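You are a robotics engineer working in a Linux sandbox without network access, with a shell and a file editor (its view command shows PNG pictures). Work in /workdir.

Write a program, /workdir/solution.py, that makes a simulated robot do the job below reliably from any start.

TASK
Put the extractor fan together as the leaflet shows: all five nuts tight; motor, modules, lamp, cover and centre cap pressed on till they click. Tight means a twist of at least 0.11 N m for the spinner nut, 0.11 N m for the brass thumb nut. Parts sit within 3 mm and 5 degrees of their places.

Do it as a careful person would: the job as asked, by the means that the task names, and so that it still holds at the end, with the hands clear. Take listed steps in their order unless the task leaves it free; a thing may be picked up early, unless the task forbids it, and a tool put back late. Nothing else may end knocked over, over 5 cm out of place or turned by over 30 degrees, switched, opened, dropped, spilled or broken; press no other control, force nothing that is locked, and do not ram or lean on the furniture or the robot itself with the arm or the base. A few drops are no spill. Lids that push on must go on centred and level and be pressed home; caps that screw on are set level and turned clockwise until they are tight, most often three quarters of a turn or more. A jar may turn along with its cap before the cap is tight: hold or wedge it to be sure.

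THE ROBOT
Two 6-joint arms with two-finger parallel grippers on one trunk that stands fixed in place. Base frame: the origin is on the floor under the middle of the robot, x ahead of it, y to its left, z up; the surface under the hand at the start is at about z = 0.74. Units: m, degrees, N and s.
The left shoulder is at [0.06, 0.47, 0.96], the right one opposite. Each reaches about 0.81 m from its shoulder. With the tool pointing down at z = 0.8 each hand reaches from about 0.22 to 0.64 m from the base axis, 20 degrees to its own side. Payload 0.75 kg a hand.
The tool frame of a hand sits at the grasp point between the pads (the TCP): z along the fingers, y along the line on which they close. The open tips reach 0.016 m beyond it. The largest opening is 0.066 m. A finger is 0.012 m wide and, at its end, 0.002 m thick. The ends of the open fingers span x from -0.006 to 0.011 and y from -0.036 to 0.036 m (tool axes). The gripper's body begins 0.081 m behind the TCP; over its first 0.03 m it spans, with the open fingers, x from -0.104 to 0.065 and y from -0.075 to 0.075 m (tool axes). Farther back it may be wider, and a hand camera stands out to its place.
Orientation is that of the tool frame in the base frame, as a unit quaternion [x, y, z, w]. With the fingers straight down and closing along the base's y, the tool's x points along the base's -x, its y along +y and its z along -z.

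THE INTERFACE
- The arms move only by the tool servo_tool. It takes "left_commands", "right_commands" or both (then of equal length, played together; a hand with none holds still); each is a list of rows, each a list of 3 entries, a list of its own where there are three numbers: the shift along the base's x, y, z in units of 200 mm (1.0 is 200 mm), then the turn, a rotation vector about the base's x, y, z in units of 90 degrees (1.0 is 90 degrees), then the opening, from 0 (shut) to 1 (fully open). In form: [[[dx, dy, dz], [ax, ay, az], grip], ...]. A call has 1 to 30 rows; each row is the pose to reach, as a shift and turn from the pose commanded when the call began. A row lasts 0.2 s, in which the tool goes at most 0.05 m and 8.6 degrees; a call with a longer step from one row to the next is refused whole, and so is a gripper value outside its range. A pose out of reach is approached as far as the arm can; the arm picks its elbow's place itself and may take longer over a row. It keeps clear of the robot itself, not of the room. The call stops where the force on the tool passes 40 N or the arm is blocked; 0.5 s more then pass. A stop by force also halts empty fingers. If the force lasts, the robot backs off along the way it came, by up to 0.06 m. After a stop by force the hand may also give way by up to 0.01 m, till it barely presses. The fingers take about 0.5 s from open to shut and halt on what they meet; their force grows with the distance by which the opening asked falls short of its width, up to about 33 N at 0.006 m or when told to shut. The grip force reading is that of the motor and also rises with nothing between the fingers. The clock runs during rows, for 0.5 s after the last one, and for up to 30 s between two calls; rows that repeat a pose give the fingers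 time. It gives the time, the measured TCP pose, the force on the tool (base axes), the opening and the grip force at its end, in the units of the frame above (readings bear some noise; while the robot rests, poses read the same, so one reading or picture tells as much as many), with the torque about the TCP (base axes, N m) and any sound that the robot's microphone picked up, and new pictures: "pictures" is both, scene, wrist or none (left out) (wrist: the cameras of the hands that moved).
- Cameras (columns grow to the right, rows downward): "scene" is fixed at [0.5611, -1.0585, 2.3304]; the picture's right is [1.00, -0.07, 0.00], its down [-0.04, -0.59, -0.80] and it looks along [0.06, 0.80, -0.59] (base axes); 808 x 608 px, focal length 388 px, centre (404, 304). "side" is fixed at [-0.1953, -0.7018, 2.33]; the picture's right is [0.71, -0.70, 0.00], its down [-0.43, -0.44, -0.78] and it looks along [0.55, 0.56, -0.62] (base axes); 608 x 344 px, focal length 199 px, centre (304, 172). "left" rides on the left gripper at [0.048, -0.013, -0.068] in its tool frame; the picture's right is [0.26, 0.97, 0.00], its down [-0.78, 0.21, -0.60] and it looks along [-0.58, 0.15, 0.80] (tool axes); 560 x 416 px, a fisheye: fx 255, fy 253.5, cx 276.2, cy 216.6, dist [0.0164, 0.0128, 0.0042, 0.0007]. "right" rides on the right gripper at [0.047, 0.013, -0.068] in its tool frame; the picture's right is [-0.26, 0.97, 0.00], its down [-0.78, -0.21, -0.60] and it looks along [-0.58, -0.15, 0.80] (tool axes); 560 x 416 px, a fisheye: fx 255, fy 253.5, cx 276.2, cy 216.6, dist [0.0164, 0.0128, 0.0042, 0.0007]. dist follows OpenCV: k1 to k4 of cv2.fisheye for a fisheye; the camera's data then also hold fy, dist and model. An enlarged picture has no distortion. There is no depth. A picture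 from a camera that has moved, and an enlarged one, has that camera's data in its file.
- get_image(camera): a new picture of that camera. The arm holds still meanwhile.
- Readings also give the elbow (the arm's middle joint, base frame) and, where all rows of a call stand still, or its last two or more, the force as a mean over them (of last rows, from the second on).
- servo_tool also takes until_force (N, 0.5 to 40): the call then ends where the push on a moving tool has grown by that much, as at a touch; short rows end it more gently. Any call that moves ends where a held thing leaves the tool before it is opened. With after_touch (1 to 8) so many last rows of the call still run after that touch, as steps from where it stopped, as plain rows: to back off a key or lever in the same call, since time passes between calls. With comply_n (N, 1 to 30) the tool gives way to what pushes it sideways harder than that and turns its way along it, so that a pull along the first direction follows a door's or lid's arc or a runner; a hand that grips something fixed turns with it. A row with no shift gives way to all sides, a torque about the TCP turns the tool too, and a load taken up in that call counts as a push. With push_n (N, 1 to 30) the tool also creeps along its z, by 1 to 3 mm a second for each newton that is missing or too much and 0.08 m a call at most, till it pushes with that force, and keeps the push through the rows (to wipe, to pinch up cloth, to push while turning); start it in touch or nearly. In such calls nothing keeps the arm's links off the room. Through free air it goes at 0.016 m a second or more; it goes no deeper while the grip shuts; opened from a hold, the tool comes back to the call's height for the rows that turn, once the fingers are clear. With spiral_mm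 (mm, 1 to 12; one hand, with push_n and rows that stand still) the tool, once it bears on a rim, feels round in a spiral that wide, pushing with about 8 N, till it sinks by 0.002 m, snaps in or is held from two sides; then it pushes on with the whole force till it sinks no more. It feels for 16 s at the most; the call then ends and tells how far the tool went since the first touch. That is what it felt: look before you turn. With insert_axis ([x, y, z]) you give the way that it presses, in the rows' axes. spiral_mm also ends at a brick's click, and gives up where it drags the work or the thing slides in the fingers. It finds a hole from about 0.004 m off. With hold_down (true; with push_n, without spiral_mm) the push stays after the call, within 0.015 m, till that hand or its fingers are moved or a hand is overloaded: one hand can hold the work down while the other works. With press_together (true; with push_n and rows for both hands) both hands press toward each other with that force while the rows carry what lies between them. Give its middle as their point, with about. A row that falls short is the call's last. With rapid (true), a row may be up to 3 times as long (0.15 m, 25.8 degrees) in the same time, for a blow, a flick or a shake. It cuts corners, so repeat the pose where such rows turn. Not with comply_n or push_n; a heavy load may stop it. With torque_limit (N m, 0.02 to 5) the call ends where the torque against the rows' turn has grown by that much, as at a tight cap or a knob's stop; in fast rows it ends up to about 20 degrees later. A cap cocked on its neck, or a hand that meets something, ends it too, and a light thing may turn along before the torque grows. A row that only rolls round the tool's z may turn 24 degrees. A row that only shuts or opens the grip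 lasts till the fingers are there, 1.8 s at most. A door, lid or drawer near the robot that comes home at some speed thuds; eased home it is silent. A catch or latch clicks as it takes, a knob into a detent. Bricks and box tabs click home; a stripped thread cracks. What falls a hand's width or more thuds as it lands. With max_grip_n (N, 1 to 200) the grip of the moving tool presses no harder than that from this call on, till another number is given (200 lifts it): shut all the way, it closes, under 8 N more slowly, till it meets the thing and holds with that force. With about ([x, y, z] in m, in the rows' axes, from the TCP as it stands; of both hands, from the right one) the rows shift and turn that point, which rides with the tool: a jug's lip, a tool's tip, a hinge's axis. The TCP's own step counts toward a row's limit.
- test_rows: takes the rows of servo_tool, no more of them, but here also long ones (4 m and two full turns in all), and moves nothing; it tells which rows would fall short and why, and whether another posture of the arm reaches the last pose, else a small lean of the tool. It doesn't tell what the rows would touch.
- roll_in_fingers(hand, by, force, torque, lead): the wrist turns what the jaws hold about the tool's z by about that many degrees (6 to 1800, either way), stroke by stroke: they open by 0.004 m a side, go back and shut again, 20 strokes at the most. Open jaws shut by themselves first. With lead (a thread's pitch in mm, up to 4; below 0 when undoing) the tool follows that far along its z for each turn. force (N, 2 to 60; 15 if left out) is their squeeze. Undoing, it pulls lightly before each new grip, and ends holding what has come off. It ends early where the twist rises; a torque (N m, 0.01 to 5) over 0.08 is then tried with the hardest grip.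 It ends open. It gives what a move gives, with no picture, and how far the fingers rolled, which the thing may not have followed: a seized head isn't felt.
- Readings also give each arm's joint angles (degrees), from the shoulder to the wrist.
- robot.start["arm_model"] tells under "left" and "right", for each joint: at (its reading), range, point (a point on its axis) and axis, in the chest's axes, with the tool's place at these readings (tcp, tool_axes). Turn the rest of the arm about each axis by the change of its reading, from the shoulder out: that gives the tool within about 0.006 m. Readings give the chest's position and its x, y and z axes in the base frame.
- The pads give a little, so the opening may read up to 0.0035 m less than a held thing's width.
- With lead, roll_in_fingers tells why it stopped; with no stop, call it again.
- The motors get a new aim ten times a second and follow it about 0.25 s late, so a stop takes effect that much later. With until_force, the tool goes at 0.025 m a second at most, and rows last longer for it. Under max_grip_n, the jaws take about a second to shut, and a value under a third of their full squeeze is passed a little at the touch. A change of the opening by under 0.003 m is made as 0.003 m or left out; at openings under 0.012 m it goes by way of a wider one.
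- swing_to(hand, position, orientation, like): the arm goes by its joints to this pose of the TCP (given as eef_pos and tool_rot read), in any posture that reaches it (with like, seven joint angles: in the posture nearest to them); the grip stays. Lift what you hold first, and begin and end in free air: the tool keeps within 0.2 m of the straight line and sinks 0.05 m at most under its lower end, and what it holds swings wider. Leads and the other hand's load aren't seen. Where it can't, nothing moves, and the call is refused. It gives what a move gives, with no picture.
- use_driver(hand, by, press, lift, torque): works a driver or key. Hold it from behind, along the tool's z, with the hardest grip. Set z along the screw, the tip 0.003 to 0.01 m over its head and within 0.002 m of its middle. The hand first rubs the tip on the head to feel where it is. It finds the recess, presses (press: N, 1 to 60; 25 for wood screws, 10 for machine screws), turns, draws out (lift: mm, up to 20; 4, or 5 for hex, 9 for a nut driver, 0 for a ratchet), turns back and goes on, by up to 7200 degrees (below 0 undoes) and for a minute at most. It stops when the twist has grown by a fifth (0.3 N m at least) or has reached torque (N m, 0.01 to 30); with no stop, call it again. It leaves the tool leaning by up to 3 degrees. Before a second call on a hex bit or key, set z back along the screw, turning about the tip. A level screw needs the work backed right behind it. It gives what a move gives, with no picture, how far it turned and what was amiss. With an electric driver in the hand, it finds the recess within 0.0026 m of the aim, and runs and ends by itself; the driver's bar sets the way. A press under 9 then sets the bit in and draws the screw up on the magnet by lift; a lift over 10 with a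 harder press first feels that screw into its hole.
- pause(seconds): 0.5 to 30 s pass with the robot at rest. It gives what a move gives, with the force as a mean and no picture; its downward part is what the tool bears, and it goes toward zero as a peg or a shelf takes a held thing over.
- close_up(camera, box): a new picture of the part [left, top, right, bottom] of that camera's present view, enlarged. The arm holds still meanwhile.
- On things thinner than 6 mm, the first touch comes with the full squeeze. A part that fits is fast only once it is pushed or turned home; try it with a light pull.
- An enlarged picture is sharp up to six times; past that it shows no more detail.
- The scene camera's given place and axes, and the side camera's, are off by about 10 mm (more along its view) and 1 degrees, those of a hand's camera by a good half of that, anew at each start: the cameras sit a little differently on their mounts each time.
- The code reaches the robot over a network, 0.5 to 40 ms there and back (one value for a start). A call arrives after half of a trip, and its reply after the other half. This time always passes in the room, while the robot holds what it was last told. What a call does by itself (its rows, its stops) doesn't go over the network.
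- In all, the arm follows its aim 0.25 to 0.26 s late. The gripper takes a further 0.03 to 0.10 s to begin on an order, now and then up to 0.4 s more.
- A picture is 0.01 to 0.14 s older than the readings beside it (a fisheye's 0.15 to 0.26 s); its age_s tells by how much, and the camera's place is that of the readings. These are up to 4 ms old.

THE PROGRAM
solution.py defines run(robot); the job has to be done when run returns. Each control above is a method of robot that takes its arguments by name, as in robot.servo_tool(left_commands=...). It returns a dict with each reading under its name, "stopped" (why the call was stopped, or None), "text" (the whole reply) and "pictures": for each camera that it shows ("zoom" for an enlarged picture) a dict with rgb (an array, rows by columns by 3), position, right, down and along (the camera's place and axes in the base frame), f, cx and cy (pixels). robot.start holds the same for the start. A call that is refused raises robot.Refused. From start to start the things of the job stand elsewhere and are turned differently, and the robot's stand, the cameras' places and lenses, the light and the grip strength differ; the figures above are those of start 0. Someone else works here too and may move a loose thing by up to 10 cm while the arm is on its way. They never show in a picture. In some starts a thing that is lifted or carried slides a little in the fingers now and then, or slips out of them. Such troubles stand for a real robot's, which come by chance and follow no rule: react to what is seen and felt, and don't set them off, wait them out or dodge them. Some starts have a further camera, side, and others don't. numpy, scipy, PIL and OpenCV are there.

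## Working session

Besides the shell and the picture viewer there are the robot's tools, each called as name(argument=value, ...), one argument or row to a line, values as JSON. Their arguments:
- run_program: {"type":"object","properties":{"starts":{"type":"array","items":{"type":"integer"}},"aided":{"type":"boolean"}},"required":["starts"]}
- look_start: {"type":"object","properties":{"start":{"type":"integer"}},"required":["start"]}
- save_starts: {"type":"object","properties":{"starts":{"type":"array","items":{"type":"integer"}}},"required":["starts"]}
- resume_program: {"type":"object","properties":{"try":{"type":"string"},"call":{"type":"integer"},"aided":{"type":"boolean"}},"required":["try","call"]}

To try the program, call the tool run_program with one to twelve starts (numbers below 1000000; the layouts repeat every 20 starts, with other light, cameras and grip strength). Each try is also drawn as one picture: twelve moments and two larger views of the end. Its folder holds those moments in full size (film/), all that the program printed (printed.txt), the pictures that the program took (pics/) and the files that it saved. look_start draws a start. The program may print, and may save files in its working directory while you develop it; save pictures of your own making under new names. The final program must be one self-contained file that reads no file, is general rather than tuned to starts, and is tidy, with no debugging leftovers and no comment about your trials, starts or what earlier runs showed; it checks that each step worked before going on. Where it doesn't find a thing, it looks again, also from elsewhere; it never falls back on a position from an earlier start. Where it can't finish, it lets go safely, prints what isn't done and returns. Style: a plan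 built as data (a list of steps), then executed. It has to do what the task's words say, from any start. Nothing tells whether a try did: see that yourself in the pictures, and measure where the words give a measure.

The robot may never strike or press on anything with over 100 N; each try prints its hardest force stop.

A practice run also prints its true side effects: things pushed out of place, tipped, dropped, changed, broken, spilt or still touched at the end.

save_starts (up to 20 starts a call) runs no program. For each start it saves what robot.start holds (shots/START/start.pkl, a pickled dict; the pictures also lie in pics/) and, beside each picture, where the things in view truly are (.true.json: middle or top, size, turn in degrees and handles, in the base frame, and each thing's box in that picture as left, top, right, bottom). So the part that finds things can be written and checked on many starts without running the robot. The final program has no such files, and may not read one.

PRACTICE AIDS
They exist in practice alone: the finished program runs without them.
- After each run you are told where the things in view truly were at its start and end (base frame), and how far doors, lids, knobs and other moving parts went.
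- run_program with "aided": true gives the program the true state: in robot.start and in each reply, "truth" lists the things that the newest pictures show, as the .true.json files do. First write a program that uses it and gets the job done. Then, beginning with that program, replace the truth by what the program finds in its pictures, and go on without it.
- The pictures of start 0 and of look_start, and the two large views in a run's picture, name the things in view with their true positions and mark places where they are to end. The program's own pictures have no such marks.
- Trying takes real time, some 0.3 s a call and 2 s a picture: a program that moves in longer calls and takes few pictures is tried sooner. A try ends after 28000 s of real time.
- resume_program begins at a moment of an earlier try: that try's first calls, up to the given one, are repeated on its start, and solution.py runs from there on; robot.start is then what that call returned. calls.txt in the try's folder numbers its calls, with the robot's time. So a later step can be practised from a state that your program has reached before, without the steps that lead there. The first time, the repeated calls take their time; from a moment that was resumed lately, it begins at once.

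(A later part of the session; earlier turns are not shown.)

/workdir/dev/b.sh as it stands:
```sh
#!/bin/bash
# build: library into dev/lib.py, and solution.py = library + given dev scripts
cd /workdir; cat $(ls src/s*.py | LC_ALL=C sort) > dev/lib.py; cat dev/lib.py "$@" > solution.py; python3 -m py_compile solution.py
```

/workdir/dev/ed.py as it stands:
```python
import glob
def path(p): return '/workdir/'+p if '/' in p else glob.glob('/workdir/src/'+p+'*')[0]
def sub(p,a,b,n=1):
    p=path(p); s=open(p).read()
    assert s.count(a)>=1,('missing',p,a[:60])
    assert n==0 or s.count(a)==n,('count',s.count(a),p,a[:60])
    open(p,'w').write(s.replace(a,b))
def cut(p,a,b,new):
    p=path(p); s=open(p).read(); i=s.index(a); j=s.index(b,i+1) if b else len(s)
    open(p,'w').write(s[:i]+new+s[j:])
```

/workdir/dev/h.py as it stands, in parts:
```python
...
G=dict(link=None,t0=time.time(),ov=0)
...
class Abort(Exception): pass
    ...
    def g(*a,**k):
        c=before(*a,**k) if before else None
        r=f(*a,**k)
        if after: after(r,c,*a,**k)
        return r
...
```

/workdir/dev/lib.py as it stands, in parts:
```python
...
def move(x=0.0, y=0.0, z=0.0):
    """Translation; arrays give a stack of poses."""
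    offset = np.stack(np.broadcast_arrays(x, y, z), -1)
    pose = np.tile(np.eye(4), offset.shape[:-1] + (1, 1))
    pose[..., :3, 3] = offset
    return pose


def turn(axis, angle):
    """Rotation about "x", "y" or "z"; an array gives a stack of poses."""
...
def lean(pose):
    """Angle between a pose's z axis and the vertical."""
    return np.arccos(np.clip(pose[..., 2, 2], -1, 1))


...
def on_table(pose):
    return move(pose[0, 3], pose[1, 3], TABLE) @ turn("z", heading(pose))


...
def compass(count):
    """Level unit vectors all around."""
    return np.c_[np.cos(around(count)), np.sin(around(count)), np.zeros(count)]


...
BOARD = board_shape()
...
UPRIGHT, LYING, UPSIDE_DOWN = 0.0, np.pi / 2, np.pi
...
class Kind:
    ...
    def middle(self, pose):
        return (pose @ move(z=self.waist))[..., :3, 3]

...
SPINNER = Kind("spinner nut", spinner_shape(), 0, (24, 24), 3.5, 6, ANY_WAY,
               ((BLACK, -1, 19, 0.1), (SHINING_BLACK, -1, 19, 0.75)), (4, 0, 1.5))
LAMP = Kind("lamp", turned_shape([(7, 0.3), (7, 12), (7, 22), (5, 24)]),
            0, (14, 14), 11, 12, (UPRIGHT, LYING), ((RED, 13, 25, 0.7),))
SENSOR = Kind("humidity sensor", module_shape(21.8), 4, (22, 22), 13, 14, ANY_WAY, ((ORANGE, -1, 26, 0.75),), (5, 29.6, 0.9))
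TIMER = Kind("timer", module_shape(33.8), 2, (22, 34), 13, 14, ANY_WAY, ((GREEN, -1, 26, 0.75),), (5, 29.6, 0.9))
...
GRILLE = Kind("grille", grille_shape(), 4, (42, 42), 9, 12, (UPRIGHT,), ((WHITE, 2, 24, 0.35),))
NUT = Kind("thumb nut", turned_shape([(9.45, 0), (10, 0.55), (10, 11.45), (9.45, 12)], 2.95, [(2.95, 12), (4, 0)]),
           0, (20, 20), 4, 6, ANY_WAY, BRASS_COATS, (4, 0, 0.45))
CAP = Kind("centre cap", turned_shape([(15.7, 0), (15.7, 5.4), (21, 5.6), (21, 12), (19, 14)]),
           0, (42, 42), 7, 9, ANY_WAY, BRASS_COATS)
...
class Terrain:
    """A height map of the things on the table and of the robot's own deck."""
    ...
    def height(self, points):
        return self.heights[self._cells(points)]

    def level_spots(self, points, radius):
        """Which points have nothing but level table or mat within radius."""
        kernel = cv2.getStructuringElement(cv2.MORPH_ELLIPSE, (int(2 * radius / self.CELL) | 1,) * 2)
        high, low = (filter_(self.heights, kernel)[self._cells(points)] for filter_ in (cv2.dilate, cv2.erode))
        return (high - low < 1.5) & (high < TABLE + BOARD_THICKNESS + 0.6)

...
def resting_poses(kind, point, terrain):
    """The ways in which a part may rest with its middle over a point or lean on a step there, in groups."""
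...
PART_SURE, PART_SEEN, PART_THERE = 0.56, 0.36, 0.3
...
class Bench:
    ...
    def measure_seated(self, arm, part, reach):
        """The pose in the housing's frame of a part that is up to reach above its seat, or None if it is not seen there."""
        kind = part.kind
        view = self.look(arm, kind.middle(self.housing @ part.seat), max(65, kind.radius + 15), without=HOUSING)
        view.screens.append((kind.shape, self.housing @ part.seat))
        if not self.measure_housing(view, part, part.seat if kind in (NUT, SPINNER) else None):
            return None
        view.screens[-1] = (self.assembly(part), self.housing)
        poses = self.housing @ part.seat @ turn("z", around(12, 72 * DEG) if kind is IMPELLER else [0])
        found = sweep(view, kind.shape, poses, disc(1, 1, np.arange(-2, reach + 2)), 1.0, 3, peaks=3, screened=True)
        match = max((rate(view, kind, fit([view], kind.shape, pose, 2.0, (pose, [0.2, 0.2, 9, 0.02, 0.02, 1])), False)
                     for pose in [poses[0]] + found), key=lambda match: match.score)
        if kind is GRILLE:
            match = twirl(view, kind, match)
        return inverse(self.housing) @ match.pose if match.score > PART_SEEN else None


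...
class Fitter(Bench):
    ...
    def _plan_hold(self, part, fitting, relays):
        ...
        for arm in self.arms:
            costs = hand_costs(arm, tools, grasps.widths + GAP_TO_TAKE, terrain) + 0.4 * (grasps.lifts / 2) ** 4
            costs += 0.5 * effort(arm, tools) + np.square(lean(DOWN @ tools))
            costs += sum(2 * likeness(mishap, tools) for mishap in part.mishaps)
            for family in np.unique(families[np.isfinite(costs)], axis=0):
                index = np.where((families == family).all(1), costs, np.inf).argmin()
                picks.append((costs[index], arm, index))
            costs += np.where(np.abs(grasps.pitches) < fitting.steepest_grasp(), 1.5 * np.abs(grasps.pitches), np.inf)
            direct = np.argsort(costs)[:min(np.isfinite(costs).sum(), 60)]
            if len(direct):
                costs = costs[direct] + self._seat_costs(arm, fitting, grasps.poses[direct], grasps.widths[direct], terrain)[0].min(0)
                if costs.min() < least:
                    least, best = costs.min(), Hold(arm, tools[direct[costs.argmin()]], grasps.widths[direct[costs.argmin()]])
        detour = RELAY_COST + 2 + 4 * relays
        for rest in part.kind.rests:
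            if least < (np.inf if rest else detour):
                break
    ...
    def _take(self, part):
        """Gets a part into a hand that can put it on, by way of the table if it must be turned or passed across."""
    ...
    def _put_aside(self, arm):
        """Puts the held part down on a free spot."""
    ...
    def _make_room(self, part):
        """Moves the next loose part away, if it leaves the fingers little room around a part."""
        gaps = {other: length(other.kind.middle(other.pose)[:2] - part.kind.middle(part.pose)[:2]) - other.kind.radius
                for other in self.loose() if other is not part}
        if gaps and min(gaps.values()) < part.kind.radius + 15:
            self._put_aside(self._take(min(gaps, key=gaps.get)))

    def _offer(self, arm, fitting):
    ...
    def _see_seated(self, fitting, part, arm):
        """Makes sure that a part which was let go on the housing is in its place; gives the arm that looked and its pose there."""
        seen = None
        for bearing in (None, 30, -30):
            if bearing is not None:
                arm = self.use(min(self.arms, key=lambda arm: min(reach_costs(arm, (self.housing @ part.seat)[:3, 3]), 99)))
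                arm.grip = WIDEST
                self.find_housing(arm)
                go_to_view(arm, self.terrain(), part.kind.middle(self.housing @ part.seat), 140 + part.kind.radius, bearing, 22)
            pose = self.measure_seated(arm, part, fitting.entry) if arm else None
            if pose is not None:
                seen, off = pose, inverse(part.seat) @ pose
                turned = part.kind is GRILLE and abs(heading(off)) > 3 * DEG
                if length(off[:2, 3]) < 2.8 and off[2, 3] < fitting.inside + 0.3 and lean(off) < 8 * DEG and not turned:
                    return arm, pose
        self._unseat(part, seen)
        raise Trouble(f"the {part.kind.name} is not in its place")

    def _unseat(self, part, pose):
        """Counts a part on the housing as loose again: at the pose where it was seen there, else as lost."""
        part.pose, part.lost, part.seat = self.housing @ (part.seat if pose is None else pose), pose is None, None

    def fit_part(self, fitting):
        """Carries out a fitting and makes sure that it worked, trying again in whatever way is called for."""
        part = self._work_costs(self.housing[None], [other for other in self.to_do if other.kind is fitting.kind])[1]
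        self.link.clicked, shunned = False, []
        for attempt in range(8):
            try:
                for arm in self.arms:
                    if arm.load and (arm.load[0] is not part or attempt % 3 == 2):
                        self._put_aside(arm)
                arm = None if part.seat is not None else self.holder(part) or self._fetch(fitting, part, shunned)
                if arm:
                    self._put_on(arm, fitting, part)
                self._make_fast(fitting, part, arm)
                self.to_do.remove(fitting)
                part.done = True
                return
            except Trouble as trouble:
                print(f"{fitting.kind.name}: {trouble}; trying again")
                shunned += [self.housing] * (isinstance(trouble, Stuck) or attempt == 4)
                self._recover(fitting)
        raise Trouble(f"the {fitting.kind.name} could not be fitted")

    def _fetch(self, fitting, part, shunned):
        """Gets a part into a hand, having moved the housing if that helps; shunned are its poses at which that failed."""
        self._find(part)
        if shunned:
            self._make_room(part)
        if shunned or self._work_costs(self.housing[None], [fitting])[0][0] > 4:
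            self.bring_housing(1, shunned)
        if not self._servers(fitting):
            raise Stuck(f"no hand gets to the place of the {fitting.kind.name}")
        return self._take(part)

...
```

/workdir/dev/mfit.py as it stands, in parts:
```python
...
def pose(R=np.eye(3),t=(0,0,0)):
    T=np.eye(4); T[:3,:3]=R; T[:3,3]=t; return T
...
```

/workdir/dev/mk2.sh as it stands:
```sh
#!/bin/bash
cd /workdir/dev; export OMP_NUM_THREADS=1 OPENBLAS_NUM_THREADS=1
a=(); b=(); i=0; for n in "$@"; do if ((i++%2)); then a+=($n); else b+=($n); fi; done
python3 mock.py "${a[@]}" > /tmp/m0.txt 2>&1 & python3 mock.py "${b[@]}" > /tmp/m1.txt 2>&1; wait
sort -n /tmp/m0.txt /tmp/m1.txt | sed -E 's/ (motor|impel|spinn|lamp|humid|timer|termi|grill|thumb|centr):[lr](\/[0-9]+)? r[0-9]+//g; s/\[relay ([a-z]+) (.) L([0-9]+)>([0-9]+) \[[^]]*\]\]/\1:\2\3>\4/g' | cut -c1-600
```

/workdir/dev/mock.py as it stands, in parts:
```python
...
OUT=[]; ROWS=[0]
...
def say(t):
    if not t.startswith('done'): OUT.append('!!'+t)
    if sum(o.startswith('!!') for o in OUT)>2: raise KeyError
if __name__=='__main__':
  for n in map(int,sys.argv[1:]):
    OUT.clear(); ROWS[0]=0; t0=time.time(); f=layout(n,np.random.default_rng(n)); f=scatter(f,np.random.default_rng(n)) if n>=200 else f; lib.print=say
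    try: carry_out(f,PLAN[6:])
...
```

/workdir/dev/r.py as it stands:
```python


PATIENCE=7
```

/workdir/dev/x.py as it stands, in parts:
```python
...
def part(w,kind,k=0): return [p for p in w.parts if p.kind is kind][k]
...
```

View /workdir/pics/a.png

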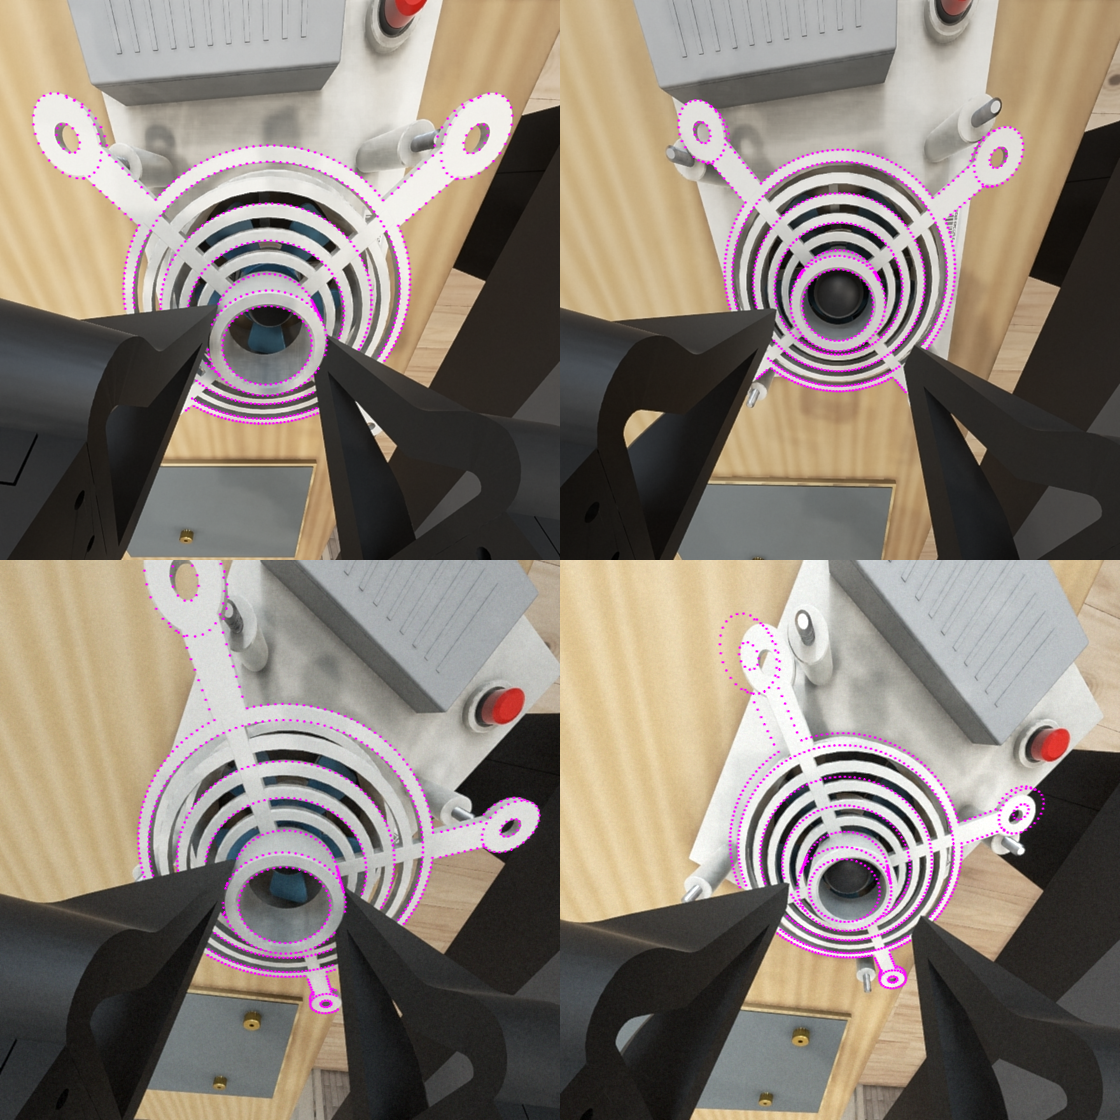

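```bash
cd /workdir; cat > /tmp/e.py <<'E'
from ed import *
sub('s6_','if match.score > PART_SEEN else None','if match.score > (0.52 if kind is GRILLE else PART_SEEN) else None')
cut('s8_','    def _unseat(','    def fit_part(','''    def _unseat(self, part, pose):
        """Counts a part as loose again, at a pose in the housing's frame."""
        part.pose, part.seat = self.housing @ pose, None

''')
sub('s8_','        seen = None\n','        seen = part.seat\n')
sub('dev/mock.py',"if __name__=='__main__':","""def crowd(f,rng):
    small=[p for p in f.parts if p.kind in (LAMP,NUT,SPINNER,SENSOR,TIMER,CAP)]; G=Terrain([(BOARD,on_table(b)) for b in f.boards.values()])
    for _ in range(200):
        a,b=rng.choice(small,2,replace=False)
        if a.kind not in (LAMP,SPINNER) or b.kind not in (SENSOR,TIMER) or lean(b.pose)>.01: continue
        c=a.kind.middle(a.pose)+compass(24)[rng.integers(24)]*(a.kind.core+b.kind.core+5)
        if not G.level_spots(c[None],20)[0]: continue
        if LYING in a.kind.rests and G.level_spots(a.pose[None,:3,3],15)[0]:
            A=np.concatenate([g for g in resting_poses(a.kind,a.kind.middle(a.pose),G) if abs(lean(g[0])-LYING)<.01][:1]); a.pose=A[rng.integers(len(A))]
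        b.pose=move(c[0],c[1],G.height(c))@turn('z',rng.uniform(0,7)); OUT.append('crowd %s %s'%(a.kind.name,b.kind.name)); break
    return f
if __name__=='__main__':""")
sub('dev/mock.py',"lib.print=say","f=crowd(f,np.random.default_rng(n)) if n>=400 else f; lib.print=say")
sub('dev/mock.py',"for o in OUT)>2","for o in OUT)>3")
E
cd dev; PYTHONPATH=. python3 /tmp/e.py; cd ..; dev/b.sh dev/r.py dev/h.py; time dev/mk2.sh $(seq 0 19) $(seq 400 409) | cut -c1-420
```

```text
0 12s sim 262 [drag r [338.  18.] -2>-92] thumb:l90>90 thumb:l90>0
1 13s sim 233 [drag r [313.  22.] 32>-88] thumb:l34>0
2 20s sim 280 [drag l [371.   5.] -7>-177] timer:r90>90 timer:r90>0 centr:r22>0
3 10s sim 207 [drag r [345.  16.] -74>-84]
4 34s sim 369 [drag l [351. 185.] -15>-5] spinn:l34>0 lamp:r0>0 humid:r0>0 timer:r23>0 termi:r9>0 thumb:r0>0 thumb:r0>0 centr:r0>0
5 10s sim 203 [drag r [329.  19.] -93>-93]
6 11s sim 226 [drag r [334.   8.] -56>-86] humid:r90>0
7 10s sim 216 [drag r [335.  15.] 144>-86]
8 24s sim 288 [drag l [386. 122.] 26>-114] spinn:l34>0 thumb:r0>0 thumb:r0>0 centr:r0>0
9 10s sim 215 [drag l [337.  22.] -95>-85]
10 16s sim 274 [drag r [316. -11.] 174>-86] spinn:l180>90 spinn:l90>0 timer:r90>0
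11 13s sim 262 [drag r [325.  20.] 91>-89] humid:r90>0 thumb:l90>0
12 10s sim 209 [drag r [334.  18.] -113>-93]
13 10s sim 207 [drag r [334.  12.] -104>-84]
14 22s sim 288 [drag r [457.   9.] 87>-51] [drag r [327.  16.] -51>-91] spinn:l0>0 lamp:r90>90 lamp:r90>0 timer:r90>0
15 10s sim 223 [drag r [331. -43.] 97>-83]
16 13s sim 250 [drag r [321.  12.] -5>-85] humid:r90>90 humid:r90>0
17 14s sim 227 [drag l [368.  19.] -101>-171] thumb:r34>0
18 18s sim 263 [drag l [338.  21.] 159>-91] motor:l23>0 thumb:r90>90 thumb:r90>0
19 15s sim 220 [drag l [341.  13.] -166>-86] motor:l12>0
400 28s sim 403 crowd spinner nut humidity sensor [drag r [377. -93.] 78>-42] motor:l0>0 impel:l11>0 spinn:l90>90 spinn:l90>0 humid:l0>0 grill:r0>0 thumb:r90>0 thumb:l18>0
401 13s sim 225 crowd lamp humidity sensor [drag r [323.  23.] -50>-90] lamp:r90>0
402 21s sim 284 crowd lamp humidity sensor [drag r [340.   7.] 99>-91] motor:l90>0 spinn:l18>0 lamp:r90>90 lamp:r90>0
403 58s sim 403 crowd lamp timer [drag r [352. -10.] -3>-93] motor:l12>0 !!lamp: no hand can take the lamp; trying again timer:r0>0 [drag r [389. -65.] -93>-43] lamp:r90>0 grill:l0>0 grill:l0>0 grill:l0>0 grill:l0>0 !!grille: the grille could not be taken; trying again thumb:l0>0 thumb:r0>0 [drag r [351.  -9.] -43>-3] thumb:r18>0
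404 16s sim 262 crowd spinner nut timer [drag r [374.   4.] 106>-174] motor:l23>0 thumb:l34>0
405 14s sim 270 crowd lamp timer [drag l [361.  23.] -97>-177] humid:r90>90 humid:r90>0
406 18s sim 283 crowd spinner nut timer [drag r [281. -50.] -27>3] centr:r180>90 centr:r90>0
407 24s sim 310 crowd lamp humidity sensor [drag r [318.  -9.] -152>-92] motor:l23>0 !!lamp: no hand can take the lamp; trying again humid:r0>0 [drag r [378. -57.] -92>-62] lamp:r90>0 thumb:r34>0
408 20s sim 266 crowd lamp humidity sensor [drag r [316.  13.] -94>-84] lamp:r90>90 lamp:r90>0 thumb:r34>0
409 20s sim 291 crowd lamp timer [drag r [313.  19.] 29>-91] !!lamp: no hand can take the lamp; trying again timer:r0>0 [drag r [388.   4.] -91>-91] lamp:r90>90 lamp:r90>0 thumb:l90>0
real	4m44.206s
user	8m25.579s
sys	0m7.625s
```

```bash
cd /workdir/dev; python3 mock.py 403 | cut -c1-1500
```

```text
403 54s sim 403 crowd lamp timer [drag r [352. -10.] -3>-93] [relay motor l L12>0 [379. 140.]] motor:l r562 impel:l/10 r558 spinn:l r561 !!lamp: no hand can take the lamp; trying again [relay timer r L0>0 [ 379. -200.]] [drag r [389. -65.] -93>-43] [relay lamp r L90>0 [ 399. -340.]] lamp:r r469 humid:r r517 timer:r r567 termi:r r546 [relay grill l L0>0 [359. 200.]] [relay grill l L0>0 [359. 200.]] [relay grill l L0>0 [359. 200.]] [relay grill l L0>0 [359. 200.]] !!grille: the grille could not be taken; trying again [relay thumb l L0>0 [299.  20.]] [relay thumb r L0>0 [ 299. -160.]] [drag r [351.  -9.] -43>-3] grill:l r559 [relay thumb r L18>0 [ 359. -140.]] thumb:r r466 thumb:r r572 thumb:r r528 thumb:l r550 centr:r r545
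```

```bash
cd /workdir; cat > /tmp/e.py <<'E'
from ed import *
sub('s8_','min(np.isfinite(costs).sum(), 60)]','min(np.isfinite(costs).sum(), 60 + 120 * relays)]')
sub('s8_','''if it leaves the fingers little room around a part."""''','''if it leaves the fingers little room around a part; tells whether it did."""''')
sub('s8_','''        if gaps and min(gaps.values()) < part.kind.radius + 15:
            self._put_aside(self._take(min(gaps, key=gaps.get)))
''','''        crowded = min(gaps.values(), default=np.inf) < part.kind.radius + 15
        if crowded:
            self._put_aside(self._take(min(gaps, key=gaps.get)))
        return crowded
''')
sub('s8_','''        if shunned:
            self._make_room(part)
''','''        if shunned and self._make_room(part):
            shunned.pop()
''')
E
cd dev; PYTHONPATH=. python3 /tmp/e.py; cd ..; dev/b.sh dev/r.py dev/h.py; time dev/mk2.sh 403 407 409 4 | cut -c1-420
```

```text
4 29s sim 369 [drag l [351. 185.] -15>-5] spinn:l34>0 lamp:r0>0 humid:r0>0 timer:r23>0 termi:r9>0 thumb:r0>0 thumb:r0>0 centr:r0>0
403 22s sim 284 crowd lamp timer [drag r [352. -10.] -3>-93] motor:l12>0 !!lamp: no hand can take the lamp; trying again timer:r0>0 lamp:r90>0 thumb:r18>0
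407 23s sim 302 crowd lamp humidity sensor [drag r [318.  -9.] -152>-92] motor:l23>0 !!lamp: no hand can take the lamp; trying again humid:r0>0 lamp:r90>0 thumb:r34>0
409 20s sim 275 crowd lamp timer [drag r [313.  19.] 29>-91] !!lamp: no hand can take the lamp; trying again timer:r0>0 lamp:r90>90 lamp:r90>0 thumb:l90>0
real	0m53.073s
user	1m33.125s
sys	0m1.278s
```

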